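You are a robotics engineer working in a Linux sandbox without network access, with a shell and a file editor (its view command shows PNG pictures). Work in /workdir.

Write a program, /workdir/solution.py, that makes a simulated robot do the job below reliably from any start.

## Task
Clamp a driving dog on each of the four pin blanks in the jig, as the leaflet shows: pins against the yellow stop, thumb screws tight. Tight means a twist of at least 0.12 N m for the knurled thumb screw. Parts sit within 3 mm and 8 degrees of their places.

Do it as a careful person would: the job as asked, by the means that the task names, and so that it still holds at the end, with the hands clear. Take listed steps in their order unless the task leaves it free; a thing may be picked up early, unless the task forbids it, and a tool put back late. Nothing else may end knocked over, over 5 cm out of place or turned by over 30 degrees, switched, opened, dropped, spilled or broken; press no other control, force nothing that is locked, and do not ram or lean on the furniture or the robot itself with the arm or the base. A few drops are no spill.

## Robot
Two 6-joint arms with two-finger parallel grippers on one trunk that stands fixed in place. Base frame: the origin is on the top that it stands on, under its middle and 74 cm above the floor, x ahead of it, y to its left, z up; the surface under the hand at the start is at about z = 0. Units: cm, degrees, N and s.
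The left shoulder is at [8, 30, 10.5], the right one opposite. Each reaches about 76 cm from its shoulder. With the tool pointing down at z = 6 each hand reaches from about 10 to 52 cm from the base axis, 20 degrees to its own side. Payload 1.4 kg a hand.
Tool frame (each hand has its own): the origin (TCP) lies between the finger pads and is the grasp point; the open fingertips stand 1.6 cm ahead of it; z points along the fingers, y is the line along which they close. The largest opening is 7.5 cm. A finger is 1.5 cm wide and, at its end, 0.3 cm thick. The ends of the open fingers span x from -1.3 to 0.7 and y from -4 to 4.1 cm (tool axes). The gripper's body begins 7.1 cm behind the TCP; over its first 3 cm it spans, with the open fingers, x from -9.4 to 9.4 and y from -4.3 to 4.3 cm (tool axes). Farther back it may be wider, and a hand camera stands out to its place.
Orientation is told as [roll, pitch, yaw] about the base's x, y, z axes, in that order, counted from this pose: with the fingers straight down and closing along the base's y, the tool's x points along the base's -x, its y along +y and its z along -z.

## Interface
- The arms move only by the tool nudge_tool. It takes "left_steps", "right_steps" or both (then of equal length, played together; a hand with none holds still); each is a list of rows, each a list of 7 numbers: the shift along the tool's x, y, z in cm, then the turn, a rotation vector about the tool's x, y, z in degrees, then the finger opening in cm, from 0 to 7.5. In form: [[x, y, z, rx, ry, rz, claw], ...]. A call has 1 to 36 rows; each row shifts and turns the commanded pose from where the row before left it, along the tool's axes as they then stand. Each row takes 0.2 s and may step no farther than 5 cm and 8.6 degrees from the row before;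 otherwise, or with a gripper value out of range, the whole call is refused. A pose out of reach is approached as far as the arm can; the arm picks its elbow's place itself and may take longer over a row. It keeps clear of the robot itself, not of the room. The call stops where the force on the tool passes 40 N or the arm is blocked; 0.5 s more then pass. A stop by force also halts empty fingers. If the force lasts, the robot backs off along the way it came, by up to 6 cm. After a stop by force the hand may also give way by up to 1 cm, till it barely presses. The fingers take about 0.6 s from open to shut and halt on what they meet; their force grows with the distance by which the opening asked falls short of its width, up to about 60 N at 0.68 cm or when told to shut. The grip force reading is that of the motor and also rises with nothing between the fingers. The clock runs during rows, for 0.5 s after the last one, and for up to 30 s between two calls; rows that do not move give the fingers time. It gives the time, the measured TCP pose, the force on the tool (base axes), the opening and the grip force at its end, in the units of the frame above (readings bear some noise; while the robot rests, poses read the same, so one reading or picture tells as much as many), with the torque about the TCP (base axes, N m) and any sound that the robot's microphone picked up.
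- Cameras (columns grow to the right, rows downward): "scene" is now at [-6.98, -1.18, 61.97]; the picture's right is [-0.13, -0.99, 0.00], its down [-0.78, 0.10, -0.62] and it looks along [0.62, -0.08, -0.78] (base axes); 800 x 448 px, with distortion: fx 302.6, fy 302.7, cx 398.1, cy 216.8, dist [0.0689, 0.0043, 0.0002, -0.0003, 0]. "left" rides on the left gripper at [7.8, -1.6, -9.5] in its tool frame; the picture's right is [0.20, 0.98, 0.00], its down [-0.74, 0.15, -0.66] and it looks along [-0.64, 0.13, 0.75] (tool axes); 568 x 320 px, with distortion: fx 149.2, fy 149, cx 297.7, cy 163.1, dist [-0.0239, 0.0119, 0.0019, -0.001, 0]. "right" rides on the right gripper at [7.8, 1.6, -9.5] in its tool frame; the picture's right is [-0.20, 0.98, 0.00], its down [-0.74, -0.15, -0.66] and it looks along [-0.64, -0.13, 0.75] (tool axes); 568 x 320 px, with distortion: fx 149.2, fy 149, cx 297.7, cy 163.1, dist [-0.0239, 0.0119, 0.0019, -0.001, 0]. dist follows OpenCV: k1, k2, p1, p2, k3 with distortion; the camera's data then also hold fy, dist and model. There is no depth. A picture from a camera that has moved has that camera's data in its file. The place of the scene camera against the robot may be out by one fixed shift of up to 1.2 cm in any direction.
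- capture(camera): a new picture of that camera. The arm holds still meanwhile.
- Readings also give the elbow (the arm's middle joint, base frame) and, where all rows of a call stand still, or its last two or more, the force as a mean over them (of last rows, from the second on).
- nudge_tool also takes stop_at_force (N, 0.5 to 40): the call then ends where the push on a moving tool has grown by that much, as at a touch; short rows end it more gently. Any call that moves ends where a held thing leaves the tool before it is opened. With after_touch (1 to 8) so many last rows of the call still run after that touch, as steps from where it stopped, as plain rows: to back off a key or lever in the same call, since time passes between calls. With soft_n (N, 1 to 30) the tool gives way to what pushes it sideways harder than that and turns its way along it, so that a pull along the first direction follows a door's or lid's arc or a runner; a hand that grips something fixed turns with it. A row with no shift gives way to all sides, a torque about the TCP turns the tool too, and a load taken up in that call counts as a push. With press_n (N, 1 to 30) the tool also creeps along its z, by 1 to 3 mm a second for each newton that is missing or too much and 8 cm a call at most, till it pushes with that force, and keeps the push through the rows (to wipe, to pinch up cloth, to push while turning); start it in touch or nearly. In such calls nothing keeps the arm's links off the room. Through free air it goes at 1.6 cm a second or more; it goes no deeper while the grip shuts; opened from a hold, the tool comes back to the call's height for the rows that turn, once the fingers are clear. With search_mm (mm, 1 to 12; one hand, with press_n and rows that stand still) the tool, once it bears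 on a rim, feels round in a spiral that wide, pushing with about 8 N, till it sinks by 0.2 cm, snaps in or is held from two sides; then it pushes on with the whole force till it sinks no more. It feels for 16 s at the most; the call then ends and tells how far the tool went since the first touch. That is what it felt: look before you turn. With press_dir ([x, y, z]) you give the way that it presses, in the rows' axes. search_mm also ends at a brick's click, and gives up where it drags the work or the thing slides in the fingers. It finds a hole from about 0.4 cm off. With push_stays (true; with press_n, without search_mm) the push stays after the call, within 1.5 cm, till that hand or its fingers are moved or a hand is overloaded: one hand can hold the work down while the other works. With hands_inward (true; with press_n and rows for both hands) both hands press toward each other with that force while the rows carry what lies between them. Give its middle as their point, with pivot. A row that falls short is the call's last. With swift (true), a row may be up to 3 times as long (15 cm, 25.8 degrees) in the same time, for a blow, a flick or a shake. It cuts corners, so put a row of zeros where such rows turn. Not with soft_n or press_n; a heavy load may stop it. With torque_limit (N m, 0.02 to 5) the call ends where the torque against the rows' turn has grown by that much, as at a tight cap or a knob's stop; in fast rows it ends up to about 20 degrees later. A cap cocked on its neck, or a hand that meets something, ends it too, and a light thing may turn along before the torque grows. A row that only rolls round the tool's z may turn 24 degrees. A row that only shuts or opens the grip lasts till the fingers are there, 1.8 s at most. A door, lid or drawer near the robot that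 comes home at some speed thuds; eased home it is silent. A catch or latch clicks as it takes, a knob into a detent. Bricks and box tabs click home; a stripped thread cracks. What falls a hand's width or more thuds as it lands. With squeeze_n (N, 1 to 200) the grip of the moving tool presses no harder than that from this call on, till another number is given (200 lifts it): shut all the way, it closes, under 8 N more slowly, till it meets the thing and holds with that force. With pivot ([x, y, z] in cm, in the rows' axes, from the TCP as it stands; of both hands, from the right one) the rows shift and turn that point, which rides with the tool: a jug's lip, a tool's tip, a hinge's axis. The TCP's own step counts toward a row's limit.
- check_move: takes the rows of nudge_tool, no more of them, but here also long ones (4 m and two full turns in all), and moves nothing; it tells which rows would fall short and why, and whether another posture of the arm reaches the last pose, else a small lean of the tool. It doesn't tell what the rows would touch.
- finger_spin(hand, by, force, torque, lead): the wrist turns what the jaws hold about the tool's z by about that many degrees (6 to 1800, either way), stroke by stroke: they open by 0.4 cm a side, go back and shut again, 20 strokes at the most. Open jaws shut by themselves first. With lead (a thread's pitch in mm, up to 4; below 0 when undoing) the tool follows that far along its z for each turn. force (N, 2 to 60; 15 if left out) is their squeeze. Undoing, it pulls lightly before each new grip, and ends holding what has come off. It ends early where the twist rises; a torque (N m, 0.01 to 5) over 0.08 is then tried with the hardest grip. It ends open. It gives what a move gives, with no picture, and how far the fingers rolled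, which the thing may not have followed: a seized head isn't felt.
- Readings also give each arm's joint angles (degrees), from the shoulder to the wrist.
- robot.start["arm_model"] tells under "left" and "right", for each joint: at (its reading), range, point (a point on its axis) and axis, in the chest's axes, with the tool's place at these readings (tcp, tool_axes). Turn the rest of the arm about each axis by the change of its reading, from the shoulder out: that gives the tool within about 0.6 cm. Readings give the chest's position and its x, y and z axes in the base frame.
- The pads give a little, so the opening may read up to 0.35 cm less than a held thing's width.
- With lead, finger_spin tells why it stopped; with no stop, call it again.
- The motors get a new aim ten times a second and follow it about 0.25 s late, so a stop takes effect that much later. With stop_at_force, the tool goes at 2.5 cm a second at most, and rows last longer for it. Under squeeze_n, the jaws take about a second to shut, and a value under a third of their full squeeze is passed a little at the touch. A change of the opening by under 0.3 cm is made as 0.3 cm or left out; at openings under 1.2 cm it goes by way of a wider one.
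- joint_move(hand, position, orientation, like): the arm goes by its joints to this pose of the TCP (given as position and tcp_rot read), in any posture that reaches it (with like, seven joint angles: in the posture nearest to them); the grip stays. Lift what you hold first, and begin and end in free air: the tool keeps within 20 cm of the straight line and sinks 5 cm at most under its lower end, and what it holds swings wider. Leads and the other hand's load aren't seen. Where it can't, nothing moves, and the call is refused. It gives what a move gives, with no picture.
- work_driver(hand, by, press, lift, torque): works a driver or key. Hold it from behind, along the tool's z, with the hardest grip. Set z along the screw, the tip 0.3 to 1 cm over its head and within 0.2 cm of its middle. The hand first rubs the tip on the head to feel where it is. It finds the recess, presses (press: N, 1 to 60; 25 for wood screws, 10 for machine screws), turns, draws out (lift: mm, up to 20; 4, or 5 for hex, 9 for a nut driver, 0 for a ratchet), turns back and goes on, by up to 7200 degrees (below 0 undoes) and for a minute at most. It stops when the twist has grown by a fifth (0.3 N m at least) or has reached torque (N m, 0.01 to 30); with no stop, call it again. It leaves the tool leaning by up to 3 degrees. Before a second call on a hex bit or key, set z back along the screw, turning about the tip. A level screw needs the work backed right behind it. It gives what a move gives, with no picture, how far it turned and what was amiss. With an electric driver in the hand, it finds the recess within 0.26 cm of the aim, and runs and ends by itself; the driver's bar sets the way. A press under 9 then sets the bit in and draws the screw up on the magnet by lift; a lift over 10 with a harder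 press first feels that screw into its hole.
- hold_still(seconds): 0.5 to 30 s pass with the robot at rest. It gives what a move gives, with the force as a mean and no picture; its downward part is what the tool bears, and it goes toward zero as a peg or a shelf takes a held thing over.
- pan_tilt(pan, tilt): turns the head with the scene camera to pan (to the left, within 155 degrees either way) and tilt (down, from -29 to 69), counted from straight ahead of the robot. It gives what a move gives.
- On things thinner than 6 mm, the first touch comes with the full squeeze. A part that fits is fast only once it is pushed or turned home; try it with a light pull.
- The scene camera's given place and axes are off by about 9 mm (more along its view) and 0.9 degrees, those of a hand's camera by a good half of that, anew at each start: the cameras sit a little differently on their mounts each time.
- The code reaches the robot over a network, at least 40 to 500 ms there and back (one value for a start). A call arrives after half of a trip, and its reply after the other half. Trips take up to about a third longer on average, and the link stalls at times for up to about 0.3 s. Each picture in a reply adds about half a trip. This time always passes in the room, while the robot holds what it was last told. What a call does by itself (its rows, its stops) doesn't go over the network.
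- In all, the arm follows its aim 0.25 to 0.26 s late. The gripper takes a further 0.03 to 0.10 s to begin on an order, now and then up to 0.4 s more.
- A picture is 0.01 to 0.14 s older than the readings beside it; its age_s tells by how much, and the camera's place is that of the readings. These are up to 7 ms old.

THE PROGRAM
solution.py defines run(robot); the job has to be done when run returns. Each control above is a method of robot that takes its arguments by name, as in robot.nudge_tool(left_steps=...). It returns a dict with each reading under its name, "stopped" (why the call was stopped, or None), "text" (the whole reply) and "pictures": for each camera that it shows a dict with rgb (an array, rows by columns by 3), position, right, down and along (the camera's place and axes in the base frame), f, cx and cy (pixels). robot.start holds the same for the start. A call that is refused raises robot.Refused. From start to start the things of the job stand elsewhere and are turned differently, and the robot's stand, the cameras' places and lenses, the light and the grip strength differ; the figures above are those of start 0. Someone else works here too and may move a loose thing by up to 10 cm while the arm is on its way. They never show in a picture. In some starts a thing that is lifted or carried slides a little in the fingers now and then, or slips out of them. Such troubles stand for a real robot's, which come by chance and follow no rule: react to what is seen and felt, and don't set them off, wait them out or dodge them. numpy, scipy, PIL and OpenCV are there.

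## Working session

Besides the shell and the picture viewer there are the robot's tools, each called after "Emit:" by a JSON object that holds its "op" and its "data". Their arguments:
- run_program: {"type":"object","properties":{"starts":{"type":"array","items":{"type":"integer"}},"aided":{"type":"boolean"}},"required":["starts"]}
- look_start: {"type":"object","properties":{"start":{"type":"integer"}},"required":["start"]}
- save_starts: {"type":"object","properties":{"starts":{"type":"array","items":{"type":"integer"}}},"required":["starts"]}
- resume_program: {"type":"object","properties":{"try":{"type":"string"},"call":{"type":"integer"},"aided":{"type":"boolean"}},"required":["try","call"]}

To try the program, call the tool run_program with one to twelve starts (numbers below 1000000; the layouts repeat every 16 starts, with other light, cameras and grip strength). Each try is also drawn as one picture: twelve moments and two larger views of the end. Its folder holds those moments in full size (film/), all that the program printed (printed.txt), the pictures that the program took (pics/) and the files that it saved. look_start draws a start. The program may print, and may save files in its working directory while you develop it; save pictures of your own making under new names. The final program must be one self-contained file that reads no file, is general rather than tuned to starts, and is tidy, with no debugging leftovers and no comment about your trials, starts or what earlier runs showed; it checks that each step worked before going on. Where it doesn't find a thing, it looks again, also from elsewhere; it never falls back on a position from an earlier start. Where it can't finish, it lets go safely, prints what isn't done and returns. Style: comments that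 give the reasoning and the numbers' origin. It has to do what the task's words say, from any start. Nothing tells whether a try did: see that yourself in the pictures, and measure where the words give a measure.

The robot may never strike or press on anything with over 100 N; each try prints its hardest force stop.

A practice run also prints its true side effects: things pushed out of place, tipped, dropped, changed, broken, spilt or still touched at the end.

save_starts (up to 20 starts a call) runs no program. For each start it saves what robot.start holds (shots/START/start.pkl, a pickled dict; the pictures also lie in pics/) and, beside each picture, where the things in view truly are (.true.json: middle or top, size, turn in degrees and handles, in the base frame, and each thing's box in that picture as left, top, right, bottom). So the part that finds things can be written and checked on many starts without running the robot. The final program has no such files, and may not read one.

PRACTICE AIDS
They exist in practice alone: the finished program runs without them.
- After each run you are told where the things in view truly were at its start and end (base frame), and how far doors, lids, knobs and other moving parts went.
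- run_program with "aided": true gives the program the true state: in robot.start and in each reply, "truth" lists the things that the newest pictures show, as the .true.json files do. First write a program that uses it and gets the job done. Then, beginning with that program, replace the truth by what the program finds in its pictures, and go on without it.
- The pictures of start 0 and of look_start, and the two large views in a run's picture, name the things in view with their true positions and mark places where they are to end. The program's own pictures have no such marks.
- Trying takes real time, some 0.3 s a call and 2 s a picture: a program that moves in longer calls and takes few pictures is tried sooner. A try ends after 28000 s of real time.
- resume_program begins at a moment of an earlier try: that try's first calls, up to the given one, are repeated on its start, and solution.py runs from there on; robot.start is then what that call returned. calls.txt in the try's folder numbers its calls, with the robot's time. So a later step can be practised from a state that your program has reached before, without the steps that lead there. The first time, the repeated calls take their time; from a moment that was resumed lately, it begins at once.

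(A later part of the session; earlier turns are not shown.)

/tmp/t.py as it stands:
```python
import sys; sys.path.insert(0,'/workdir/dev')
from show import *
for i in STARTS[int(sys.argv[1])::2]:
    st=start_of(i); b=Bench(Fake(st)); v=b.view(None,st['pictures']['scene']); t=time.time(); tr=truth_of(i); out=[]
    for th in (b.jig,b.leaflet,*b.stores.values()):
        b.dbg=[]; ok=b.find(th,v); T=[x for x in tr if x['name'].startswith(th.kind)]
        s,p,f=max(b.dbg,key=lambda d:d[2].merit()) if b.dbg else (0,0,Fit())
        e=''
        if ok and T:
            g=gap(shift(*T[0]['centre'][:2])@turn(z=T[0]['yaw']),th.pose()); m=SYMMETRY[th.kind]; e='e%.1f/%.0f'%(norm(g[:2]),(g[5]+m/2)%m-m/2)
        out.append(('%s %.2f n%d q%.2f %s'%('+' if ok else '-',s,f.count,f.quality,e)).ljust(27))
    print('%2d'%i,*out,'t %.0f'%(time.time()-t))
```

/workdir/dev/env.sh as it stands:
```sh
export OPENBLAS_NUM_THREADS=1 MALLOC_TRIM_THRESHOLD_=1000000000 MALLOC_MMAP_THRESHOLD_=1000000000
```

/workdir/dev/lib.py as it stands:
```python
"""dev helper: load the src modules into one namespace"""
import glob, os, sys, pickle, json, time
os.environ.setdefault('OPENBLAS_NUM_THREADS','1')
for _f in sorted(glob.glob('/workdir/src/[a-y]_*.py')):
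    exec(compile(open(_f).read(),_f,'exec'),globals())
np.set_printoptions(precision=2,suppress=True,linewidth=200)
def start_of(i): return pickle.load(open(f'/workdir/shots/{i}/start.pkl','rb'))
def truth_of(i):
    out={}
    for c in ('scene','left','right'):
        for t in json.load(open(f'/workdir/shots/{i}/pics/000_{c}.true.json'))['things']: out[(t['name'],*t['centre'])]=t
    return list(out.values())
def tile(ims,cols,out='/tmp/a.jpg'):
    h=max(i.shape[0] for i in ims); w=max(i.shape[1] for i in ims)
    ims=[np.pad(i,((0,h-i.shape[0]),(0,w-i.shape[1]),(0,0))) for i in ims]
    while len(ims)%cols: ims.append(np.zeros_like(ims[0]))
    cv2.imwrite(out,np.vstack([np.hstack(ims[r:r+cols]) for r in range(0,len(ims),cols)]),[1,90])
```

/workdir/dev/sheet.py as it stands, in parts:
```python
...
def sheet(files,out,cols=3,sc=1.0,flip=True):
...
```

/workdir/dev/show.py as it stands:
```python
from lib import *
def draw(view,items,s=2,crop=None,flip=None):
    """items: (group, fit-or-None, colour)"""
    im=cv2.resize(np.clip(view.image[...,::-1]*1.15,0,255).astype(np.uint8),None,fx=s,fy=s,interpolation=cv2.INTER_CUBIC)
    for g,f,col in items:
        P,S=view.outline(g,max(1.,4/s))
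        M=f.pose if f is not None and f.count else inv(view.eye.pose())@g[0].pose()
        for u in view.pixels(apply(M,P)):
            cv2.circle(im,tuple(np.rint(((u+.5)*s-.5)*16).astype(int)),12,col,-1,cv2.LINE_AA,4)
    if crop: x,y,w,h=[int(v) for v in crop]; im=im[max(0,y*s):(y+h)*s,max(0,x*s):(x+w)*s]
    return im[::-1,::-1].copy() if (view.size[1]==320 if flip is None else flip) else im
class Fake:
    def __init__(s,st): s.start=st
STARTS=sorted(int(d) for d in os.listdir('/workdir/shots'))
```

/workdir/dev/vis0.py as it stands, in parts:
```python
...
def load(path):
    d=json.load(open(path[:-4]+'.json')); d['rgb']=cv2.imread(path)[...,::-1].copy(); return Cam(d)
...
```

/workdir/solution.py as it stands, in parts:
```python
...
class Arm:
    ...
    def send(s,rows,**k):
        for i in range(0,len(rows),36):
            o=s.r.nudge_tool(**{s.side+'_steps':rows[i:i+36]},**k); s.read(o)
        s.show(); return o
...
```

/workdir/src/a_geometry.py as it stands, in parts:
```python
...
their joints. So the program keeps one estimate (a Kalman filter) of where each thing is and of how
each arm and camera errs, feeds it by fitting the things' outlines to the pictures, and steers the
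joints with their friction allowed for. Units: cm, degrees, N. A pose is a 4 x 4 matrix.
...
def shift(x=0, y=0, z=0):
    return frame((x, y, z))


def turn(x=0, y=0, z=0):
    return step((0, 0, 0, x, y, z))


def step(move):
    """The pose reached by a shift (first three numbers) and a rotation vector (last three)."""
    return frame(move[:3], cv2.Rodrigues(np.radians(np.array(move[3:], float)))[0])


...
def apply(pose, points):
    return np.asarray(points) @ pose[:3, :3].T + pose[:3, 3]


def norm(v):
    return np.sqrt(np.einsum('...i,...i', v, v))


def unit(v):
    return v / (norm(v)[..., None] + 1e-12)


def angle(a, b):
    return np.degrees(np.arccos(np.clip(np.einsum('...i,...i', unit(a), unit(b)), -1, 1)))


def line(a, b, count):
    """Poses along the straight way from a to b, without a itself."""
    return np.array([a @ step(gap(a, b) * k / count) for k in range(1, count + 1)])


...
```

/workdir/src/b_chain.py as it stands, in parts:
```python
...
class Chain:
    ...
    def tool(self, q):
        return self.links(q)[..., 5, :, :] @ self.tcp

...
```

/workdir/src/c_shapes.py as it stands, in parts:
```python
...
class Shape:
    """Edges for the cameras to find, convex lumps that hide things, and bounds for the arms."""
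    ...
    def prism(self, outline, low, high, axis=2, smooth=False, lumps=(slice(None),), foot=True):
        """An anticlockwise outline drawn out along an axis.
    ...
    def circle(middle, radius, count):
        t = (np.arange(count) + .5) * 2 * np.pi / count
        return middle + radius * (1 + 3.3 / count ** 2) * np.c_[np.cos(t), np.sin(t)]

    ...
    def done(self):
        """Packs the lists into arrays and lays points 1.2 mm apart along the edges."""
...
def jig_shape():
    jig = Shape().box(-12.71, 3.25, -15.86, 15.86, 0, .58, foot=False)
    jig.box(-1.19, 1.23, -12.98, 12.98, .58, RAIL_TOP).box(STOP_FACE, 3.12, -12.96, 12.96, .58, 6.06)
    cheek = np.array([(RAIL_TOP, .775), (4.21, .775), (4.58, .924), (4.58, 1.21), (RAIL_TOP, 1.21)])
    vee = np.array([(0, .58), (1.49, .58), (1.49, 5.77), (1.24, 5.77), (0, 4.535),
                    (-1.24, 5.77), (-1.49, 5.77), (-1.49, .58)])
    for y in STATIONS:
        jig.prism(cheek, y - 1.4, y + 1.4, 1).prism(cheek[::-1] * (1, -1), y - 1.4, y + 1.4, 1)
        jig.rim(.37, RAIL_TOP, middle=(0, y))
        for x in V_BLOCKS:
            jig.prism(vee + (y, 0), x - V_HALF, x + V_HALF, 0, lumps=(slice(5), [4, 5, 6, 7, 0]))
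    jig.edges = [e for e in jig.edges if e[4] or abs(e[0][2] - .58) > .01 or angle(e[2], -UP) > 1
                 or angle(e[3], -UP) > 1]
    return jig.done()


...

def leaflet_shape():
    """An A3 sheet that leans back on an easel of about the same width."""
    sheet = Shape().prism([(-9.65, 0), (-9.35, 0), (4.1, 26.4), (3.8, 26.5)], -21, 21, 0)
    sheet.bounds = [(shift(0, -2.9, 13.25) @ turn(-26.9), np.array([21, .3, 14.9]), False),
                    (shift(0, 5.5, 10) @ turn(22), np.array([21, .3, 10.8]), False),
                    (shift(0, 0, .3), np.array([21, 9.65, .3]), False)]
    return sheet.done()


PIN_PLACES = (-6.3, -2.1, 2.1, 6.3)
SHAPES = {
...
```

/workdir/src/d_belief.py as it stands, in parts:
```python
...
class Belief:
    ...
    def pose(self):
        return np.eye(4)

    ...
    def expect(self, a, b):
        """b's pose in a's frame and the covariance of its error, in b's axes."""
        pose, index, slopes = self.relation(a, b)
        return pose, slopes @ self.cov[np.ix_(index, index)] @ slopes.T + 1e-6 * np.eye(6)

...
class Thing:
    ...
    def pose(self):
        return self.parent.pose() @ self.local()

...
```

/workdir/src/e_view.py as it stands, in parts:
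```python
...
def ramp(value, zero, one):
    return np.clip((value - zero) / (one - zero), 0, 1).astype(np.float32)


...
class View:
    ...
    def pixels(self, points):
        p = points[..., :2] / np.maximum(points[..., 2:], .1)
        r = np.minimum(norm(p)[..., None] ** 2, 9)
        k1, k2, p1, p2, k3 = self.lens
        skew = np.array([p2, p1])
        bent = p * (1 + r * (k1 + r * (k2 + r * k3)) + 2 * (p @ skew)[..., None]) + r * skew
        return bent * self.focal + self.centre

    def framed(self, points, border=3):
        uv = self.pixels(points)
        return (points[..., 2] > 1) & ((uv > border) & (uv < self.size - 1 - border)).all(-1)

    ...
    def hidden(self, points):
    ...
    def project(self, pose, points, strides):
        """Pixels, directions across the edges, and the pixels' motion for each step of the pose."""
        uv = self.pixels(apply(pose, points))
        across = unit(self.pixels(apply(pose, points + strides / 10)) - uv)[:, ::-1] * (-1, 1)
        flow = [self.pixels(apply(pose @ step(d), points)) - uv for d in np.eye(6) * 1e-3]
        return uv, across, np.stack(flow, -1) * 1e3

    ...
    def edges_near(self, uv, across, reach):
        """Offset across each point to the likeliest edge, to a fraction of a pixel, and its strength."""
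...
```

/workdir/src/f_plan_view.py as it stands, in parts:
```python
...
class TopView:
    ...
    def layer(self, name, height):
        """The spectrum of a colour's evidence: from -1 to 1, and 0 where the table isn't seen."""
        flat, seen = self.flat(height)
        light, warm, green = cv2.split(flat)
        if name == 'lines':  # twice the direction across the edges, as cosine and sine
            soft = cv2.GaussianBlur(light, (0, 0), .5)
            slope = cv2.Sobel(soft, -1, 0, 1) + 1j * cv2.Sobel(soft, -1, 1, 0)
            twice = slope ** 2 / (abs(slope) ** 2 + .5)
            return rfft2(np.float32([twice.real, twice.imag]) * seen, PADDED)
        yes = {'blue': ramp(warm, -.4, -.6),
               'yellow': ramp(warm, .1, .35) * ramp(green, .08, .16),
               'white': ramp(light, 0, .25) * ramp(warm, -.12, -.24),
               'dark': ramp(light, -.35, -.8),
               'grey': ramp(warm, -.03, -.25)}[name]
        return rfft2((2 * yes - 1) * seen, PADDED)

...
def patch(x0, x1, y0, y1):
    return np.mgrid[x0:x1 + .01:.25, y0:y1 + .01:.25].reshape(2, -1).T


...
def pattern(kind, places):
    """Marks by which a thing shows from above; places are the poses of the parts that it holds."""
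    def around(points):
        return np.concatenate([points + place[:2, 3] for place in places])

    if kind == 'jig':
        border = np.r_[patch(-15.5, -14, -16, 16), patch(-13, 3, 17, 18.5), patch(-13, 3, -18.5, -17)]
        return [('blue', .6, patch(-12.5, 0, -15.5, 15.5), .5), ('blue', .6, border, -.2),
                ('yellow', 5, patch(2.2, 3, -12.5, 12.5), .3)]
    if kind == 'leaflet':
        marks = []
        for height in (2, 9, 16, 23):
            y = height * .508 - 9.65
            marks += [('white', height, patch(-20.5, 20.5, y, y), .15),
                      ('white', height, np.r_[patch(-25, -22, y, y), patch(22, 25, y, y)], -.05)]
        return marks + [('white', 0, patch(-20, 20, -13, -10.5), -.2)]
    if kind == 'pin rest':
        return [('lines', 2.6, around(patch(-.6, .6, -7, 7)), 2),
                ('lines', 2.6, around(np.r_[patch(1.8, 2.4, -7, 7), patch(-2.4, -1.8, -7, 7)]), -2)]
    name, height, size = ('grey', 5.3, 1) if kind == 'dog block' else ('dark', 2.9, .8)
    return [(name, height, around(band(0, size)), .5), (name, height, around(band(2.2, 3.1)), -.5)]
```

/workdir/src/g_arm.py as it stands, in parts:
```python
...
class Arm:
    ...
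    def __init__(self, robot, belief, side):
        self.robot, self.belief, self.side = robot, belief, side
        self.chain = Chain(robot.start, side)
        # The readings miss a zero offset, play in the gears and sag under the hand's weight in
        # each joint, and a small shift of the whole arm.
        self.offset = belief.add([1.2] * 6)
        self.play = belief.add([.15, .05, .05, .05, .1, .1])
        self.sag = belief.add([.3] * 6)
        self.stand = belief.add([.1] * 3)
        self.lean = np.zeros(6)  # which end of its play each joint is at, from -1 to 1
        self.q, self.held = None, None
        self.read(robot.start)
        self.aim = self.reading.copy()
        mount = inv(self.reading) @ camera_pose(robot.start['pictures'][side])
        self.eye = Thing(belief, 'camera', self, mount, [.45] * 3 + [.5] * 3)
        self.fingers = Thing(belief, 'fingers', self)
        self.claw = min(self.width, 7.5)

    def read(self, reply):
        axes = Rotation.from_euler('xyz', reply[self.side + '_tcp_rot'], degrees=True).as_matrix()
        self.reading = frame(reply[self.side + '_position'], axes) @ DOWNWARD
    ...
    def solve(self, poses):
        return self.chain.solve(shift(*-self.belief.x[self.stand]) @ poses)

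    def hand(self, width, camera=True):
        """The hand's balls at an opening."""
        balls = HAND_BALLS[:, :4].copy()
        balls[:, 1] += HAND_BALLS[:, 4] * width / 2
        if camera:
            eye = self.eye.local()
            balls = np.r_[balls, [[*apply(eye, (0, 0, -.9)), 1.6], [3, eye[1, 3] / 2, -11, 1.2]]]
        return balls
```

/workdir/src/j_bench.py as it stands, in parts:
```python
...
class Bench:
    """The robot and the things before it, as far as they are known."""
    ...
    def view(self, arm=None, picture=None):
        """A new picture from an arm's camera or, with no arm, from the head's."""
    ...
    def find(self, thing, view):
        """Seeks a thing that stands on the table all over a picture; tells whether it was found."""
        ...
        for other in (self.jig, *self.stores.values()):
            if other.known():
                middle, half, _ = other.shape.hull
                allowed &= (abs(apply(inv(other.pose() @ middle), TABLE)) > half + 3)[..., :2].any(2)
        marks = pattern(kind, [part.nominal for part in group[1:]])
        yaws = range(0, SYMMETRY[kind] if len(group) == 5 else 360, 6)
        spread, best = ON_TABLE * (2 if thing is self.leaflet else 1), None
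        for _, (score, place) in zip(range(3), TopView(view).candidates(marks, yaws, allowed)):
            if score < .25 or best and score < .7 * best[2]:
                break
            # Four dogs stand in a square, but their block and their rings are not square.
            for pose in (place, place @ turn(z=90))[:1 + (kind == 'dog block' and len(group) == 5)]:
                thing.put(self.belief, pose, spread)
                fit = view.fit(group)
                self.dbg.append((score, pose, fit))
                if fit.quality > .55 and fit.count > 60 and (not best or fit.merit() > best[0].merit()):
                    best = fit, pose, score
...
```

View /tmp/a.jpg

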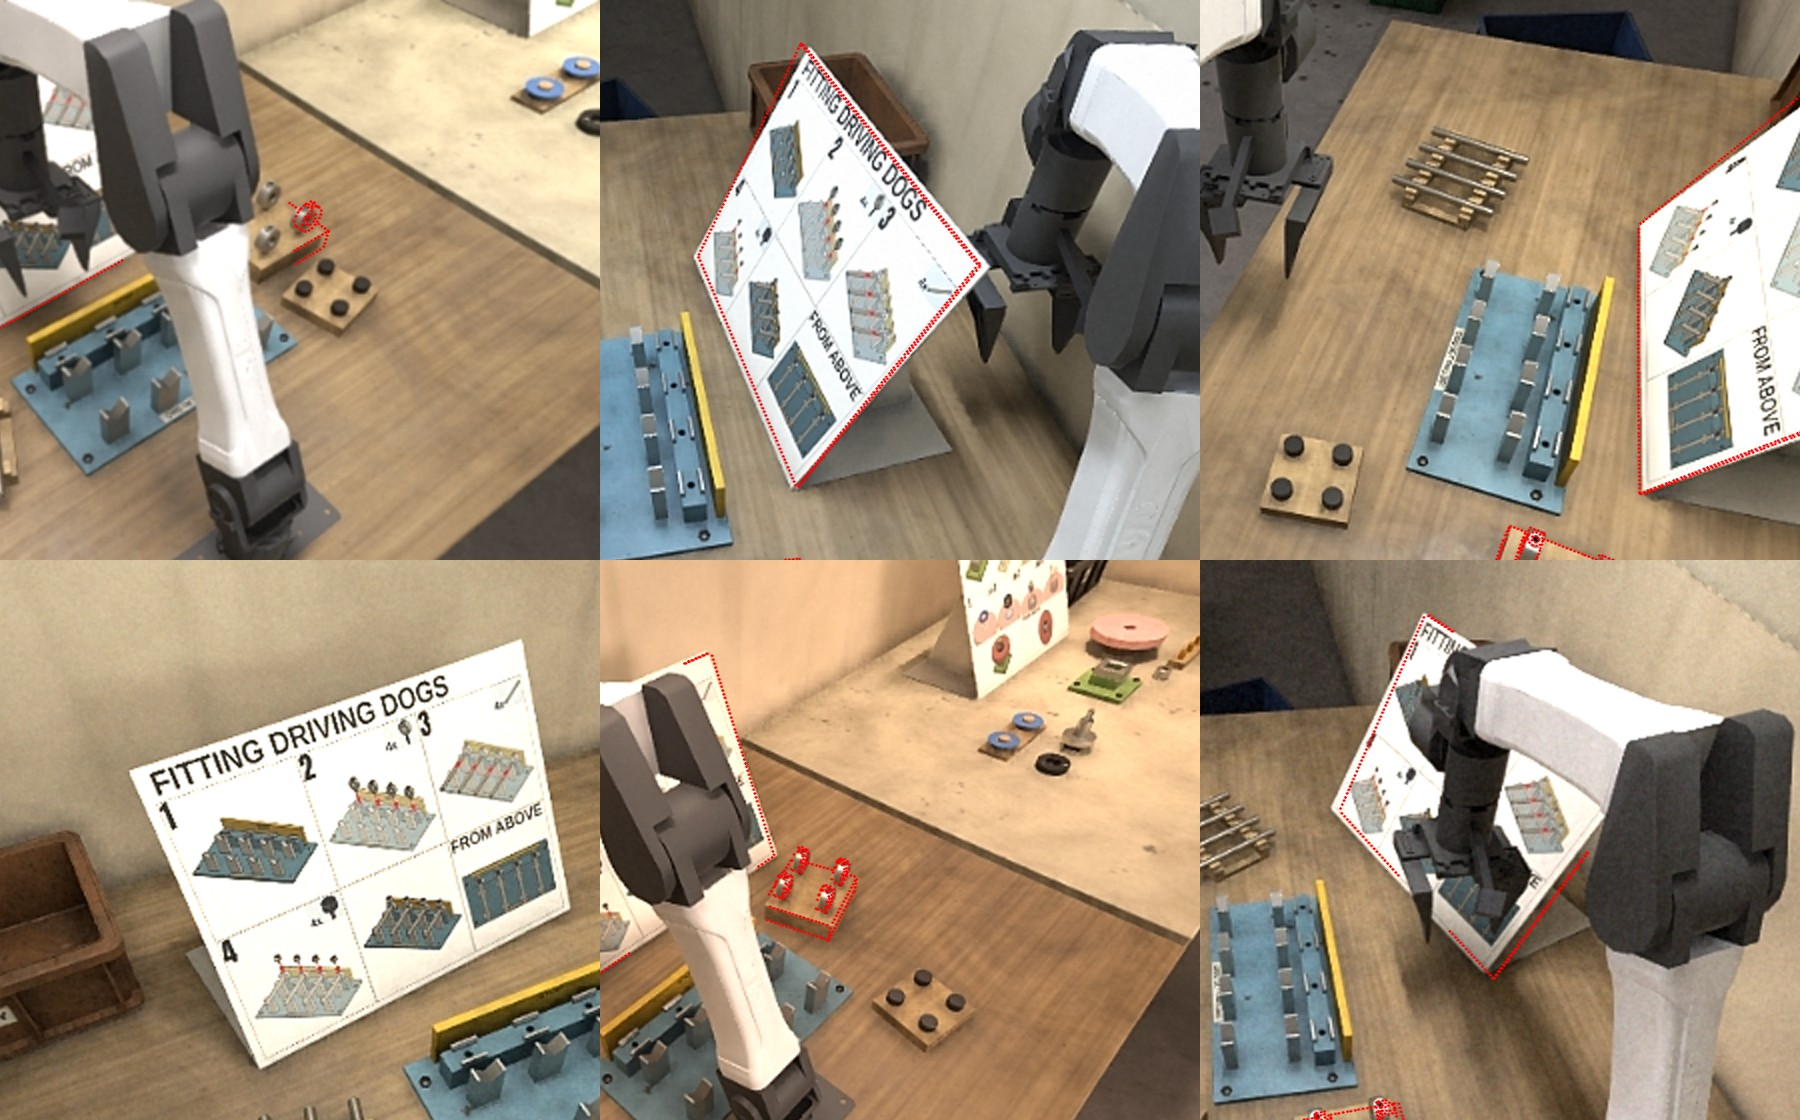

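```bash
cd /workdir/src && python - <<'E'
s=open('c_shapes.py').read()
s=s.replace("""    sheet = Shape().prism([(-9.65, 0), (-9.35, 0), (4.1, 26.4), (3.8, 26.5)], -21, 21, 0)
""","""    sheet = Shape().prism([(-9.65, 0), (-9.35, 0), (4.1, 26.4), (3.8, 26.5)], -21, 21, 0)
    corners = np.array([(-21, -9.65, 0), (21, -9.65, 0), (21, 3.8, 26.5), (-21, 3.8, 26.5)])
    front = np.array([0, -.89, .45])
    sheet.edges = [(corners[i - 1], corners[i], front, -front, False) for i in range(4)]
""")
s=s.replace("""    jig.edges = [e for e in jig.edges if e[4] or abs(e[0][2] - .58) > .01 or angle(e[2], -UP) > 1
                 or angle(e[3], -UP) > 1]
""","")
open('c_shapes.py','w').write(s)
s=open('f_plan_view.py').read()
a=s.index("        marks = []\n"); b=s.index("    if kind == 'pin rest':")
s=s[:a]+'''        def strips(name, height, weight, *spans):
            y = height * .508 - 9.65
            return name, height, np.concatenate([patch(*span, y, y) for span in spans]), weight

        sides = (-25, -22), (22, 25)
        return [strips('white', 1, .15, (-20, 20)), strips('white', 11, .15, (-20, 20)),
                strips('white', 22, .15, (-20, 20)), strips('white', 29, -.1, (-20, 20)),
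                strips('white', 1, -.05, *sides), strips('white', 11, -.05, *sides),
                strips('white', 22, -.05, *sides), ('white', 1, patch(-20, 20, -14, -11.5), -.1),
                strips('blue', 16.5, .08, (-17, -11)), strips('blue', 5.4, .12, (-3, 3), (9, 19))]
'''+s[b:]
s=s.replace("ramp(warm, -.12, -.24)","ramp(warm, -.15, -.27)")
open('f_plan_view.py','w').write(s)
s=open('j_bench.py').read()
s=s.replace("if score < .25 or best","if score < .15 or best")
open('j_bench.py','w').write(s)
E
cd /workdir; sed -i 's/for th in (b.jig,b.leaflet,\*b.stores.values())/for th in (b.jig,b.leaflet)/' /tmp/t.py; . dev/env.sh; python /tmp/t.py 0 > /tmp/o0 & python /tmp/t.py 1 > /tmp/o1; wait; sort -n /tmp/o0 /tmp/o1 | cut -c1-3,31-58 | paste - - -
```

```text
 0  + 0.32 n96 q0.82 e0.7/-1   	 1  + 0.56 n186 q0.84          	 2  + 0.19 n65 q0.78           
 3  + 0.24 n110 q0.78 e0.4/1   	 4  + 0.62 n163 q0.82          	 5  + 0.48 n112 q0.99          
 6  + 0.27 n138 q0.94 e1.7/0   	 7  + 0.62 n166 q0.80          	 8  + 0.31 n135 q0.83          
 9  + 0.49 n172 q0.86          	10  + 0.71 n170 q0.92          	11  + 0.71 n181 q0.78          
12  + 0.52 n237 q0.90          	13  + 0.57 n176 q0.89          	14  - 0.16 n47 q0.53           
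15  + 0.58 n160 q0.58 e1.6/0   	16  + 0.32 n104 q0.85 e1.9/0   	17  + 0.39 n188 q0.77          
18  - 0.18 n74 q0.48           	19  + 0.23 n88 q0.78 e1.1/1    	21  + 0.46 n132 q0.84          
22  + 0.28 n125 q0.91 e1.1/-1  	23  + 0.48 n153 q0.78          	25  + 0.51 n175 q0.91          
26  + 0.42 n135 q0.94          	28  + 0.53 n212 q0.91          	29  + 0.63 n183 q0.84          
30  - 0.19 n43 q0.49           	31  + 0.71 n236 q0.66 e1.8/-0  	32  + 0.26 n91 q0.89 e1.1/-2   
34  + 0.29 n84 q0.79           	35  + 0.25 n75 q0.83 e0.4/1    	38  + 0.32 n127 q0.94 e2.1/-1  
44  + 0.54 n273 q0.93          	46  - 0.19 n60 q0.55           	47  + 0.68 n180 q0.56 e1.2/-1  
```

```bash
cd /workdir; cat > /tmp/t2.py <<'E'
import sys; sys.path.insert(0,'/workdir/dev')
from show import *
from scipy.optimize import least_squares
V=[]
for i in (15,31,47,12,44,0,32,13,10,9,29,1,17):
    st=start_of(i); b=Bench(Fake(st)); v=b.view(None,st['pictures']['scene']); b.dbg=[]; b.find(b.jig,v); b.find(b.leaflet,v); V.append((b,v))
p=np.array([21,-9.65,0,3.8,26.5])
def corners(p): return np.array([(-p[0],p[1],p[2]),(p[0],p[1],p[2]),(p[0],p[3],p[4]),(-p[0],p[3],p[4])])
t=np.linspace(.03,.97,40)[:,None]
def pts(p): c=corners(p); return np.concatenate([c[i-1]+t*(c[i]-c[i-1]) for i in range(4)]),np.concatenate([np.tile(unit(c[i]-c[i-1])*.1,(40,1)) for i in range(4)])
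X=np.zeros((len(V),6)); EX=[b.belief.expect(v.eye,b.leaflet)[0] for b,v in V]
for reach in (4,3,3,2,2):
    O=[]
    for (b,v),x,M in zip(V,X,EX):
        P,S=pts(p); M=M@step(x); uv,ac,_=v.project(M,P,S); off,w=v.edges_near(uv,ac,reach); w=w*v.framed(apply(M,P))*~v.hidden(apply(b.leaflet.pose(),P)); O.append((uv+off[:,None]*ac,ac,w))
    def res(z):
        P,_=pts(z[:5]); Y=z[5:].reshape(-1,6)
        return np.concatenate([((v.pixels(apply(M@step(x),P))-uv)*ac).sum(1)*w/.3 for (b,v),x,M,(uv,ac,w) in zip(V,Y,EX,O)]+[(Y/[3,3,.2,.2,.2,3]).ravel(),[(z[1]+9.65)*100]])
    s=least_squares(res,np.r_[p,X.ravel()],loss='soft_l1',max_nfev=8); p=s.x[:5]; X=s.x[5:].reshape(-1,6); print(p,np.mean(abs(s.fun)))
E
. dev/env.sh; python /tmp/t2.py
```

```text
[21.15 -9.64  0.21  4.76 26.07] 0.9685857005872681
[21.23 -9.7   0.28  4.69 26.09] 0.5455776585638289
[21.26 -9.65  0.24  4.91 25.99] 0.520348037382297
[21.21 -9.65  0.41  5.03 25.98] 0.3812686366477411
[21.2  -9.65  0.46  5.02 26.01] 0.35779898118242637
```

```bash
cd /workdir/src && python - <<'E'
s=open('c_shapes.py').read()
a=s.index("def leaflet_shape"); b=s.index("PIN_PLACES = ")
s=s[:a]+'''def sheet_at(height):
    """How far behind its easel's middle the leaflet is at a height: it leans back by 30 degrees."""
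    return height * .571 - 9.9


def leaflet_shape():
    """An A3 sheet on an easel. Only the sheet is sought; the easel is given its full width."""
    low, high = (sheet_at(.4), .4), (sheet_at(26.1), 26.1)
    sheet = Shape().prism([low, (low[0] + .3, .3), (high[0] + .3, 26), high], -21.2, 21.2, 0)
    corners = np.array([(-21.2, *low), (21.2, *low), (21.2, *high), (-21.2, *high)])
    front = np.array([0, -.87, .5])
    sheet.edges = [(corners[i - 1], corners[i], front, -front, False) for i in range(4)]
    sheet.bounds = [(shift(0, sheet_at(13.2), 13.2) @ turn(-30), np.array([21.2, .3, 15]), False),
                    (shift(0, 5.5, 10) @ turn(20), np.array([21.2, .3, 10.6]), False),
                    (shift(0, 0, .3), np.array([21.2, 9.65, .3]), False)]
    return sheet.done()


'''+s[b:]
open('c_shapes.py','w').write(s)
s=open('f_plan_view.py').read()
s=s.replace("y = height * .508 - 9.65","y = sheet_at(height)")
open('f_plan_view.py','w').write(s)
s=open('g_arm.py').read()
s=s.replace("""        self.claw = min(self.width, 7.5)
""","""        self.claw = min(self.width, 7.5)
        # How far a command must lead each joint to move it down and up; refined with each move.
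        self.lead = np.outer((-1, 1), (.4, .9, 1, .7, .5, .7))
""")
s+='''    def send(self, aims, claws=None, **options):
        """Commands the tool through these poses, one row each unless a step is too long."""
        rows, limit = [], (14.9, 25.7) if options.get('swift') else (4.95, 8.5)
        for aim, claw in zip(aims, np.broadcast_to(self.claw if claws is None else claws, len(aims))):
            count = int(max(norm(gap(self.aim, aim).reshape(2, 3)) / limit)) + 1
            for part in line(self.aim, aim, count):
                rows.append([*gap(self.aim, part).tolist(), float(claw)])
                self.aim, self.claw = part, claw
        for k in range(0, len(rows), 36):
            reply = self.robot.nudge_tool(**{self.side + '_steps': rows[k:k + 36]}, **options)
            self.read(reply)
        return reply


'''
s=s.replace("        return balls\n\n\n    def send","        return balls\n\n    def send")
open('g_arm.py','w').write(s)
E
cat > /workdir/dev/build.py <<'E'
import glob,sys
src=''.join(open(f).read() for f in sorted(glob.glob('/workdir/src/[a-y]_*.py')))
for f in sys.argv[1:]: src+='\n'+open(f).read()
open('/workdir/solution.py','w').write(src.rstrip()+'\n')
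E
cat > /workdir/dev/x1.py <<'E'
import pickle
def run(robot):
    b=Bench(robot); a=b.arms[1]; C=a.chain; rng=np.random.default_rng(1); L=[]
    q0=C.solve(shift(36,-17,13)@turn(0,-15,0)@DOWNWARD)
    a.send(C.tool(np.linspace(a.q,q0,16)))
    band=a.lead[1]
    for k in range(100):
        size=(.1,.3,1,2.5)[k%4]; hold=(0,1,3)[k%3]; f=(1,.8)[k//50]
        d=rng.normal(0,size,6)-(a.q-q0)*size*.1; q=a.q.copy(); n=1 if size<2 else 4
        cm=[q+d*(i+1)/n+np.sign(d)*band*f for i in range(n)]; cm+=[cm[-1]]*hold+[q+d]
        a.send(C.tool(np.array(cm))); q1=a.q.copy(); q2=None
        if k%10==0: a.read(robot.hold_still(seconds=3)); q2=a.q.copy()
        L.append((size,hold,f,q,d,q1,q2))
    K=[]
    for f in (.3,.6,.9,1.2):
        for s in (1,-1):
            q=a.q.copy(); a.send(C.tool(np.array([q+s*band*f]))); r=[a.q-q]
            for i in range(3): a.read(robot.hold_still(seconds=2)); r.append(a.q-q)
            K.append((f,s,r))
    pickle.dump((L,K),open('log.pkl','wb'))
E
cd /workdir; python dev/build.py dev/x1.py
```

```text
(no output)
```

Emit:
{"op": "run_program", "data": {"starts": [4,5,7,8]}}

```text
start 4: the program ran to its end; ended at 283 s after 143 calls; force stops 0; side effects: none; picture: runs/008_start4/film.png
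truly, at the start (base frame, cm): tailed driving dog middle [33.3, -41.8, 3.7], turned -67.0 degrees; plain pin blank middle [31.5, 31.6, 2.6], turned -73.0 degrees; tailed driving dog middle [35.8, -47.7, 3.7], turned -67.0 degrees; plain pin blank middle [32.8, 27.6, 2.6], turned -73.0 degrees; tailed driving dog middle [39.2, -39.4, 3.7], turned -67.0 degrees; plain pin blank middle [34.0, 23.6, 2.6], turned -73.0 degrees; tailed driving dog middle [41.7, -45.3, 3.7], turned -67.0 degrees; plain pin blank middle [35.2, 19.6, 2.6], turned -73.0 degrees; knurled thumb screw middle [19.1, -38.8, 1.8], turned -80.0 degrees; knurled thumb screw middle [20.0, -43.9, 1.8], turned -80.0 degrees; knurled thumb screw middle [24.2, -37.9, 1.8], turned -80.0 degrees; knurled thumb screw middle [25.1, -43.0, 1.8], turned -80.0 degrees; pin rest middle [33.4, 25.6, 1.4], turned -73.0 degrees; screw block middle [22.1, -40.9, 0.9], turned -80.0 degrees; dog block middle [37.5, -43.5, 1.4], turned -67.0 degrees; brown crate middle [67.0, 35.5, 5.2], turned -87.0 degrees
truly, at the end (base frame, cm): tailed driving dog middle [33.3, -41.8, 3.7], turned -67.0 degrees; plain pin blank middle [31.5, 31.6, 2.6], turned -73.0 degrees; tailed driving dog middle [35.8, -47.7, 3.7], turned -67.0 degrees; plain pin blank middle [32.8, 27.6, 2.6], turned -73.0 degrees; tailed driving dog middle [39.2, -39.4, 3.7], turned -67.0 degrees; plain pin blank middle [34.0, 23.6, 2.6], turned -73.0 degrees; tailed driving dog middle [41.7, -45.3, 3.7], turned -67.0 degrees; plain pin blank middle [35.2, 19.6, 2.6], turned -73.0 degrees; knurled thumb screw middle [20.0, -43.9, 1.8], turned -80.0 degrees; knurled thumb screw middle [24.2, -37.9, 1.8], turned -80.0 degrees; knurled thumb screw middle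 [25.1, -43.0, 1.8], turned -80.0 degrees; pin rest middle [33.4, 25.6, 1.4], turned -73.0 degrees; leaflet middle [56.3, -13.4, 13.3], turned -91.0 degrees; screw block middle [22.1, -40.9, 0.9], turned -80.0 degrees; dog block middle [37.5, -43.5, 1.4], turned -67.0 degrees; brown crate middle [67.0, 35.5, 5.2], turned -87.0 degrees

start 5: the program ran to its end; ended at 264 s after 143 calls; force stops 0; side effects: none; picture: runs/008_start5/film.png
truly, at the start (base frame, cm): tailed driving dog middle [33.0, -37.4, 3.7], turned -95.0 degrees; plain pin blank middle [33.8, 30.2, 2.6], turned -82.0 degrees; tailed driving dog middle [32.5, -43.8, 3.7], turned -95.0 degrees; plain pin blank middle [34.4, 26.0, 2.6], turned -82.0 degrees; tailed driving dog middle [39.4, -38.0, 3.7], turned -95.0 degrees; plain pin blank middle [34.9, 21.8, 2.6], turned -82.0 degrees; tailed driving dog middle [38.9, -44.3, 3.7], turned -95.0 degrees; plain pin blank middle [35.5, 17.7, 2.6], turned -82.0 degrees; knurled thumb screw middle [18.5, -41.2, 1.8], turned -73.0 degrees; knurled thumb screw middle [20.0, -46.2, 1.8], turned -73.0 degrees; knurled thumb screw middle [23.5, -39.8, 1.8], turned -73.0 degrees; knurled thumb screw middle [25.0, -44.7, 1.8], turned -73.0 degrees; pin rest middle [34.7, 23.9, 1.4], turned -82.0 degrees; screw block middle [21.8, -43.0, 0.9], turned -73.0 degrees; dog block middle [36.0, -40.9, 1.4], turned -95.0 degrees; brown crate middle [67.0, 35.5, 5.2], turned -87.0 degrees
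truly, at the end (base frame, cm): tailed driving dog middle [33.0, -37.4, 3.7], turned -95.0 degrees; plain pin blank middle [33.8, 30.2, 2.6], turned -82.0 degrees; tailed driving dog middle [32.5, -43.8, 3.7], turned -95.0 degrees; plain pin blank middle [34.4, 26.0, 2.6], turned -82.0 degrees; tailed driving dog middle [39.4, -38.0, 3.7], turned -95.0 degrees; plain pin blank middle [34.9, 21.8, 2.6], turned -82.0 degrees; tailed driving dog middle [38.9, -44.3, 3.7], turned -95.0 degrees; plain pin blank middle [35.5, 17.7, 2.6], turned -82.0 degrees; knurled thumb screw middle [23.5, -39.8, 1.8], turned -73.0 degrees; knurled thumb screw middle [25.0, -44.7, 1.8], turned -73.0 degrees; pin rest middle [34.7, 23.9, 1.4], turned -82.0 degrees; dog block middle [36.0, -40.9, 1.4], turned -95.0 degrees; leaflet middle [60.2, -18.8, 13.3], turned -103.0 degrees; brown crate middle [67.0, 35.5, 5.2], turned -87.0 degrees; screw block middle [21.8, -43.0, 0.9], turned -73.0 degrees

start 7: the program ran to its end; ended at 249 s after 143 calls; force stops 0; side effects: none; picture: runs/008_start7/film.png
truly, at the start (base frame, cm): tailed driving dog middle [33.4, -40.0, 3.7], turned -75.0 degrees; plain pin blank middle [35.0, 27.9, 2.6], turned -123.0 degrees; tailed driving dog middle [35.0, -46.2, 3.7], turned -75.0 degrees; plain pin blank middle [32.7, 24.4, 2.6], turned -123.0 degrees; tailed driving dog middle [39.6, -38.4, 3.7], turned -75.0 degrees; plain pin blank middle [30.5, 20.8, 2.6], turned -123.0 degrees; tailed driving dog middle [41.2, -44.6, 3.7], turned -75.0 degrees; plain pin blank middle [28.2, 17.3, 2.6], turned -123.0 degrees; knurled thumb screw middle [15.6, -40.5, 1.8], turned -73.0 degrees; knurled thumb screw middle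 [17.0, -45.4, 1.8], turned -73.0 degrees; knurled thumb screw middle [20.5, -39.0, 1.8], turned -73.0 degrees; knurled thumb screw middle [22.0, -44.0, 1.8], turned -73.0 degrees; pin rest middle [31.6, 22.6, 1.4], turned -123.0 degrees; screw block middle [18.8, -42.2, 0.9], turned -73.0 degrees; dog block middle [37.3, -42.3, 1.4], turned -75.0 degrees; brown crate middle [67.0, 35.5, 5.2], turned -87.0 degrees
truly, at the end (base frame, cm): tailed driving dog middle [33.4, -40.0, 3.7], turned -75.0 degrees; plain pin blank middle [35.0, 27.9, 2.6], turned -123.0 degrees; tailed driving dog middle [35.0, -46.2, 3.7], turned -75.0 degrees; plain pin blank middle [32.7, 24.4, 2.6], turned -123.0 degrees; tailed driving dog middle [39.6, -38.4, 3.7], turned -75.0 degrees; plain pin blank middle [30.5, 20.8, 2.6], turned -123.0 degrees; tailed driving dog middle [41.2, -44.6, 3.7], turned -75.0 degrees; plain pin blank middle [28.2, 17.3, 2.6], turned -123.0 degrees; knurled thumb screw middle [22.0, -44.0, 1.8], turned -73.0 degrees; pin rest middle [31.6, 22.6, 1.4], turned -123.0 degrees; leaflet middle [56.6, -25.1, 13.3], turned -92.0 degrees; dog block middle [37.3, -42.3, 1.4], turned -75.0 degrees; brown crate middle [67.0, 35.5, 5.2], turned -87.0 degrees; screw block middle [18.8, -42.2, 0.9], turned -73.0 degrees

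start 8: the program ran to its end; ended at 249 s after 143 calls; force stops 0; side effects: none; picture: runs/008_start8/film.png
truly, at the start (base frame, cm): tailed driving dog middle [34.5, -42.9, 3.7], turned -77.0 degrees; plain pin blank middle [29.1, 32.0, 2.6], turned -117.0 degrees; tailed driving dog middle [35.9, -49.2, 3.7], turned -77.0 degrees; plain pin blank middle [27.2, 28.2, 2.6], turned -117.0 degrees; tailed driving dog middle [40.7, -41.5, 3.7], turned -77.0 degrees; plain pin blank middle [25.3, 24.5, 2.6], turned -117.0 degrees; tailed driving dog middle [42.1, -47.7, 3.7], turned -77.0 degrees; plain pin blank middle [23.3, 20.8, 2.6], turned -117.0 degrees; knurled thumb screw middle [15.2, -37.0, 1.8], turned -92.0 degrees; knurled thumb screw middle [15.0, -42.2, 1.8], turned -92.0 degrees; knurled thumb screw middle [20.4, -37.3, 1.8], turned -92.0 degrees; knurled thumb screw middle [20.2, -42.4, 1.8], turned -92.0 degrees; pin rest middle [26.2, 26.4, 1.4], turned -117.0 degrees; screw block middle [17.7, -39.7, 0.9], turned -92.0 degrees; dog block middle [38.3, -45.3, 1.4], turned -77.0 degrees; brown crate middle [67.0, 35.5, 5.2], turned -87.0 degrees
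truly, at the end (base frame, cm): tailed driving dog middle [34.5, -42.9, 3.7], turned -77.0 degrees; plain pin blank middle [29.1, 32.0, 2.6], turned -117.0 degrees; tailed driving dog middle [35.9, -49.2, 3.7], turned -77.0 degrees; plain pin blank middle [27.2, 28.2, 2.6], turned -117.0 degrees; tailed driving dog middle [40.7, -41.5, 3.7], turned -77.0 degrees; plain pin blank middle [25.3, 24.5, 2.6], turned -117.0 degrees; tailed driving dog middle [42.1, -47.7, 3.7], turned -77.0 degrees; plain pin blank middle [23.3, 20.8, 2.6], turned -117.0 degrees; pin rest middle [26.2, 26.4, 1.4], turned -117.0 degrees; leaflet middle [54.7, -13.0, 13.3], turned -97.0 degrees; dog block middle [38.3, -45.3, 1.4], turned -77.0 degrees; screw block middle [17.7, -39.7, 0.9], turned -92.0 degrees; brown crate middle [67.0, 35.5, 5.2], turned -87.0 degrees
```

```bash
ls /workdir/runs; tail -3 /workdir/runs/007*/calls.txt | cut -c1-200
```

```text
002_start4
003_start4
004_start4
005_start4
006_start8
008_start4
008_start5
008_start7
008_start8tail: cannot open '/workdir/runs/007*/calls.txt' for reading: No such file or directory
```

```bash
cd /workdir; cat > /tmp/t.py <<'E'
import pickle,numpy as np
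np.set_printoptions(precision=2,suppress=True,linewidth=200)
band=np.array((.4,.9,1,.7,.5,.7))
for s in (4,5,7):
    L,K=pickle.load(open(f'/workdir/runs/008_start{s}/log.pkl','rb')); print('start',s)
    for f in (1,.8):
      for hold in (0,1,3):
        R=[l for l in L if l[2]==f and l[1]==hold]; d=np.array([l[4] for l in R]); e=np.array([l[5]-l[3] for l in R])-d; m=abs(d)>.5
        ov=np.where(m,e*np.sign(d),np.nan); sm=np.where((abs(d)<.3),e*np.sign(d),np.nan)
        if s==4 or hold==1: print(f,hold,'big',np.nanmean(ov,0),np.nanstd(ov,0),'small',np.nanmean(sm,0),np.nanstd(sm,0),'bias',np.nanmean(np.where(m,e-np.nanmean(ov,0)*np.sign(d),np.nan),0))
    print('creep',np.abs([l[6]-l[5] for l in L if l[6] is not None]).mean(0))
    if s==4:
        for f,sg,r in K: print(f,sg,*r)
E
python /tmp/t.py
```

```text
start 4
1 0 big [-0.1  -0.42 -0.35 -0.49 -0.41 -0.3 ] [0.09 0.28 0.16 0.14 0.15 0.11] small [-0.04 -0.08 -0.07 -0.05 -0.    0.05] [0.09 0.05 0.05 0.07 0.08 0.28] bias [-0.07  0.27  0.1   0.1  -0.12  0.06]
1 1 big [-0.02 -0.24 -0.19 -0.3  -0.21 -0.01] [0.07 0.23 0.13 0.17 0.18 0.08] small [ 0.01 -0.05 -0.   -0.06 -0.01  0.  ] [0.06 0.09 0.08 0.12 0.07 0.06] bias [-0.05  0.23  0.    0.12 -0.11  0.02]
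1 3 big [-0.   -0.18  0.03 -0.23 -0.19 -0.03] [0.07 0.22 0.16 0.37 0.06 0.06] small [ 0.01 -0.05  0.15 -0.08 -0.05  0.1 ] [0.09 0.16 0.14 0.09 0.07 0.11] bias [-0.03  0.2   0.01  0.36 -0.01  0.02]
0.8 0 big [-0.15 -0.62 -0.52 -0.47 -0.32 -0.41] [0.06 0.19 0.47 0.11 0.03 0.18] small [-0.07 -0.1  -0.05 -0.12 -0.07 -0.04] [0.05 0.07 0.03 0.11 0.09 0.05] bias [-0.03  0.06  0.42  0.05  0.02 -0.11]
0.8 1 big [-0.07 -0.3  -0.19 -0.37 -0.33 -0.23] [0.12 0.17 0.42 0.17 0.06 0.13] small [-0.03 -0.12 -0.04 -0.09 -0.09 -0.06] [0.08 0.11 0.13 0.06 0.05 0.06] bias [-0.02 -0.02  0.39  0.09 -0.01  0.01]
0.8 3 big [-0.08 -0.4  -0.28 -0.18 -0.29 -0.05] [0.06 0.15 0.41 0.16 0.07 0.07] small [-0.02 -0.11 -0.1  -0.   -0.07  0.02] [0.02 0.08 0.09 0.1  0.07 0.07] bias [-0.02 -0.05  0.36  0.06 -0.05 -0.03]
creep [0.01 0.01 0.02 0.02 0.02 0.02]
0.3 1 [ 0.12  0.06  0.01 -0.   -0.02  0.01] [ 0.13  0.05  0.03  0.   -0.02  0.02] [ 0.14  0.02  0.1  -0.02 -0.03  0.03] [ 0.13  0.02  0.12 -0.02 -0.02  0.02]
0.3 -1 [-0.12  0.   -0.01 -0.01 -0.09 -0.01] [-0.12 -0.01 -0.02 -0.   -0.09 -0.01] [-0.12 -0.01 -0.02 -0.   -0.09 -0.01] [-0.12 -0.01 -0.03 -0.   -0.09 -0.01]
0.6 1 [0.17 0.03 0.16 0.03 0.02 0.04] [0.17 0.04 0.25 0.02 0.01 0.04] [ 0.16 -0.02  0.33  0.02  0.02  0.03] [0.15 0.02 0.35 0.04 0.01 0.03]
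0.6 -1 [-0.05 -0.02 -0.03 -0.03  0.01 -0.02] [-0.06 -0.   -0.1   0.    0.01 -0.03] [-0.08 -0.03 -0.1  -0.03 -0.02 -0.04] [-0.08 -0.05 -0.15 -0.02 -0.02 -0.04]
0.9 1 [0.16 0.05 0.14 0.02 0.07 0.18] [0.16 0.05 0.33 0.08 0.12 0.28] [0.19 0.05 0.4  0.09 0.14 0.3 ] [0.19 0.07 0.42 0.12 0.13 0.3 ]
0.9 -1 [-0.21 -0.07  0.04 -0.11 -0.12 -0.11] [-0.23 -0.09 -0.01 -0.1  -0.17 -0.22] [-0.24 -0.12 -0.04 -0.11 -0.16 -0.27] [-0.23 -0.14 -0.12 -0.14 -0.15 -0.27]
1.2 1 [0.24 0.11 0.62 0.12 0.15 0.28] [0.23 0.09 0.81 0.19 0.13 0.38] [0.26 0.13 0.83 0.22 0.16 0.39] [0.26 0.1  0.91 0.2  0.17 0.44]
1.2 -1 [-0.3  -0.04 -0.02 -0.15 -0.19 -0.31] [-0.32 -0.06 -0.12 -0.15 -0.22 -0.52] [-0.28 -0.08 -0.19 -0.17 -0.22 -0.49] [-0.32 -0.09 -0.27 -0.17 -0.26 -0.47]
start 5
1 1 big [-0.15 -0.29 -0.14 -0.16 -0.41 -0.21] [0.14 0.23 0.28 0.34 0.09 0.11] small [-0.05 -0.02  0.02 -0.01 -0.02  0.02] [0.15 0.07 0.25 0.13 0.06 0.08] bias [ 0.1   0.14 -0.    0.18  0.01  0.09]
0.8 1 big [-0.2  -0.27 -0.28 -0.19 -0.33 -0.44] [0.17 0.32 0.28 0.27 0.1  0.16] small [-0.1  -0.18 -0.01 -0.02 -0.09 -0.05] [0.09 0.1  0.1  0.05 0.07 0.05] bias [ 0.13  0.3  -0.22  0.13  0.06  0.  ]
creep [0.02 0.01 0.02 0.02 0.02 0.02]
start 7
1 1 big [-0.11 -0.22 -0.06 -0.2  -0.13  0.  ] [0.05 0.21 0.13 0.14 0.09 0.15] small [-0.04 -0.04 -0.05 -0.   -0.02  0.06] [0.07 0.09 0.09 0.14 0.05 0.1 ] bias [-0.04  0.2  -0.   -0.01 -0.08 -0.07]
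0.8 1 big [-0.24 -0.34 -0.13 -0.27 -0.32 -0.12] [0.14 0.16 0.16 0.23 0.07 0.05] small [-0.09 -0.12 -0.06 -0.01 -0.05  0.04] [0.1  0.1  0.13 0.11 0.06 0.09] bias [ 0.07  0.15 -0.04  0.19 -0.04  0.01]
creep [0.02 0.01 0.01 0.01 0.02 0.05]
```

```bash
cd /workdir; cat > dev/x1.py <<'E'
import pickle
def run(robot):
    b=Bench(robot); a=b.arms[1]; C=a.chain; rng=np.random.default_rng(1); L=[]
    q0=C.solve(shift(36,-17,13)@turn(0,-15,0)@DOWNWARD)
    a.send(C.tool(np.linspace(a.q,q0,16)))
    band=a.lead[1]; c=q0.copy(); sg=np.array([1,1,-1,-1,1,1.])
    for d,n in ((.3,22),(-.3,22),(.3,22),(-.3,8),(-.1,25)):
        for k in range(n):
            c=c+d*sg; a.send(C.tool(np.array([c]))); L.append((d,c.copy(),a.q.copy()))
    K=[]
    for amps in ((1.5,-1.4,1.3,-1.2,1.1,-1,.9,-.8),(2,-2,1.8,-1.8,1.5,-1.5,1.2,-1.2),(1.4,1.4,-1.3,-1.3,1.2,1.2,-1.1,-1.1,1,1,-.9,-.9)):
        for k in range(12):
            a.send(C.tool(np.array([q0+rng.choice([-2,2],6)]))); a.send(C.tool(np.array([q0]))); e0=a.q-q0
            a.send(C.tool(np.array([q0+band*x for x in (*amps,0)]))); K.append((e0,a.q-q0))
    pickle.dump((L,K),open('log.pkl','wb'))
E
python dev/build.py dev/x1.py
```

```text
(no output)
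```

Emit:
{"op": "run_program", "data": {"starts": [4]}}

```text
start 4: the program ran to its end; ended at 297 s after 208 calls; force stops 0; side effects: none; picture: runs/009_start4/film.png
truly, at the start (base frame, cm): tailed driving dog middle [33.3, -41.8, 3.7], turned -67.0 degrees; plain pin blank middle [31.5, 31.6, 2.6], turned -73.0 degrees; tailed driving dog middle [35.8, -47.7, 3.7], turned -67.0 degrees; plain pin blank middle [32.8, 27.6, 2.6], turned -73.0 degrees; tailed driving dog middle [39.2, -39.4, 3.7], turned -67.0 degrees; plain pin blank middle [34.0, 23.6, 2.6], turned -73.0 degrees; tailed driving dog middle [41.7, -45.3, 3.7], turned -67.0 degrees; plain pin blank middle [35.2, 19.6, 2.6], turned -73.0 degrees; knurled thumb screw middle [19.1, -38.8, 1.8], turned -80.0 degrees; knurled thumb screw middle [20.0, -43.9, 1.8], turned -80.0 degrees; knurled thumb screw middle [24.2, -37.9, 1.8], turned -80.0 degrees; knurled thumb screw middle [25.1, -43.0, 1.8], turned -80.0 degrees; pin rest middle [33.4, 25.6, 1.4], turned -73.0 degrees; screw block middle [22.1, -40.9, 0.9], turned -80.0 degrees; dog block middle [37.5, -43.5, 1.4], turned -67.0 degrees; brown crate middle [67.0, 35.5, 5.2], turned -87.0 degrees
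truly, at the end (base frame, cm): tailed driving dog middle [33.3, -41.8, 3.7], turned -67.0 degrees; plain pin blank middle [31.5, 31.6, 2.6], turned -73.0 degrees; tailed driving dog middle [35.8, -47.7, 3.7], turned -67.0 degrees; plain pin blank middle [32.8, 27.6, 2.6], turned -73.0 degrees; tailed driving dog middle [39.2, -39.4, 3.7], turned -67.0 degrees; plain pin blank middle [34.0, 23.6, 2.6], turned -73.0 degrees; tailed driving dog middle [41.7, -45.3, 3.7], turned -67.0 degrees; plain pin blank middle [35.2, 19.6, 2.6], turned -73.0 degrees; knurled thumb screw middle [19.1, -38.8, 1.8], turned -80.0 degrees; knurled thumb screw middle [24.2, -37.9, 1.8], turned -80.0 degrees; knurled thumb screw middle [25.1, -43.0, 1.8], turned -80.0 degrees; pin rest middle [33.4, 25.6, 1.4], turned -73.0 degrees; leaflet middle [56.3, -13.4, 13.3], turned -91.0 degrees; brown crate middle [67.0, 35.5, 5.2], turned -87.0 degrees; dog block middle [37.5, -43.5, 1.4], turned -67.0 degrees; screw block middle [22.1, -40.9, 0.9], turned -80.0 degrees
```

```bash
cd /workdir; cat > /tmp/t.py <<'E'
import pickle,numpy as np,glob,cv2
np.set_printoptions(precision=2,suppress=True,linewidth=200)
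L,K=pickle.load(open(sorted(glob.glob('/workdir/runs/*_start4/log.pkl'))[-1],'rb'))
im=np.full((600,1200,3),255,np.uint8); q=np.array([l[2] for l in L]); c=np.array([l[1] for l in L])
for j in range(6):
    x=(q[:,j]-q[:,j].min())*55+20+400*(j%3); y=150+300*(j//3)-(c-q)[:,j]*90
    cv2.line(im,(400*(j%3),150+300*(j//3)),(400*(j%3)+390,150+300*(j//3)),(180,)*3)
    for k in range(1,len(L)):
        col=[(255,0,0),(0,160,0),(0,0,255),(0,0,0)][min(3,k//22)]
        cv2.line(im,(int(x[k-1]),int(y[k-1])),(int(x[k]),int(y[k])),col); cv2.circle(im,(int(x[k]),int(y[k])),2,col,-1)
cv2.imwrite('/tmp/a.jpg',im)
for i in range(3):
    e0=np.array([k[0] for k in K[12*i:12*i+12]]); e=np.array([k[1] for k in K[12*i:12*i+12]]); print(e0.std(0),e.mean(0),e.std(0))
E
python /tmp/t.py
```

```text
[0.41 0.87 0.89 1.03 0.78 0.88] [ 0.04  0.42 -0.    0.06 -0.08  0.24] [0.12 0.51 0.44 0.44 0.31 0.26]
[0.39 0.99 0.82 0.92 0.73 0.81] [ 0.27  0.28 -0.27 -0.04  0.28  0.3 ] [0.1  0.07 0.13 0.15 0.13 0.11]
[0.37 1.02 0.93 0.89 0.77 0.78] [ 0.41  0.53 -0.09 -0.22  0.5   0.46] [0.1  0.08 0.14 0.09 0.06 0.1 ]
```

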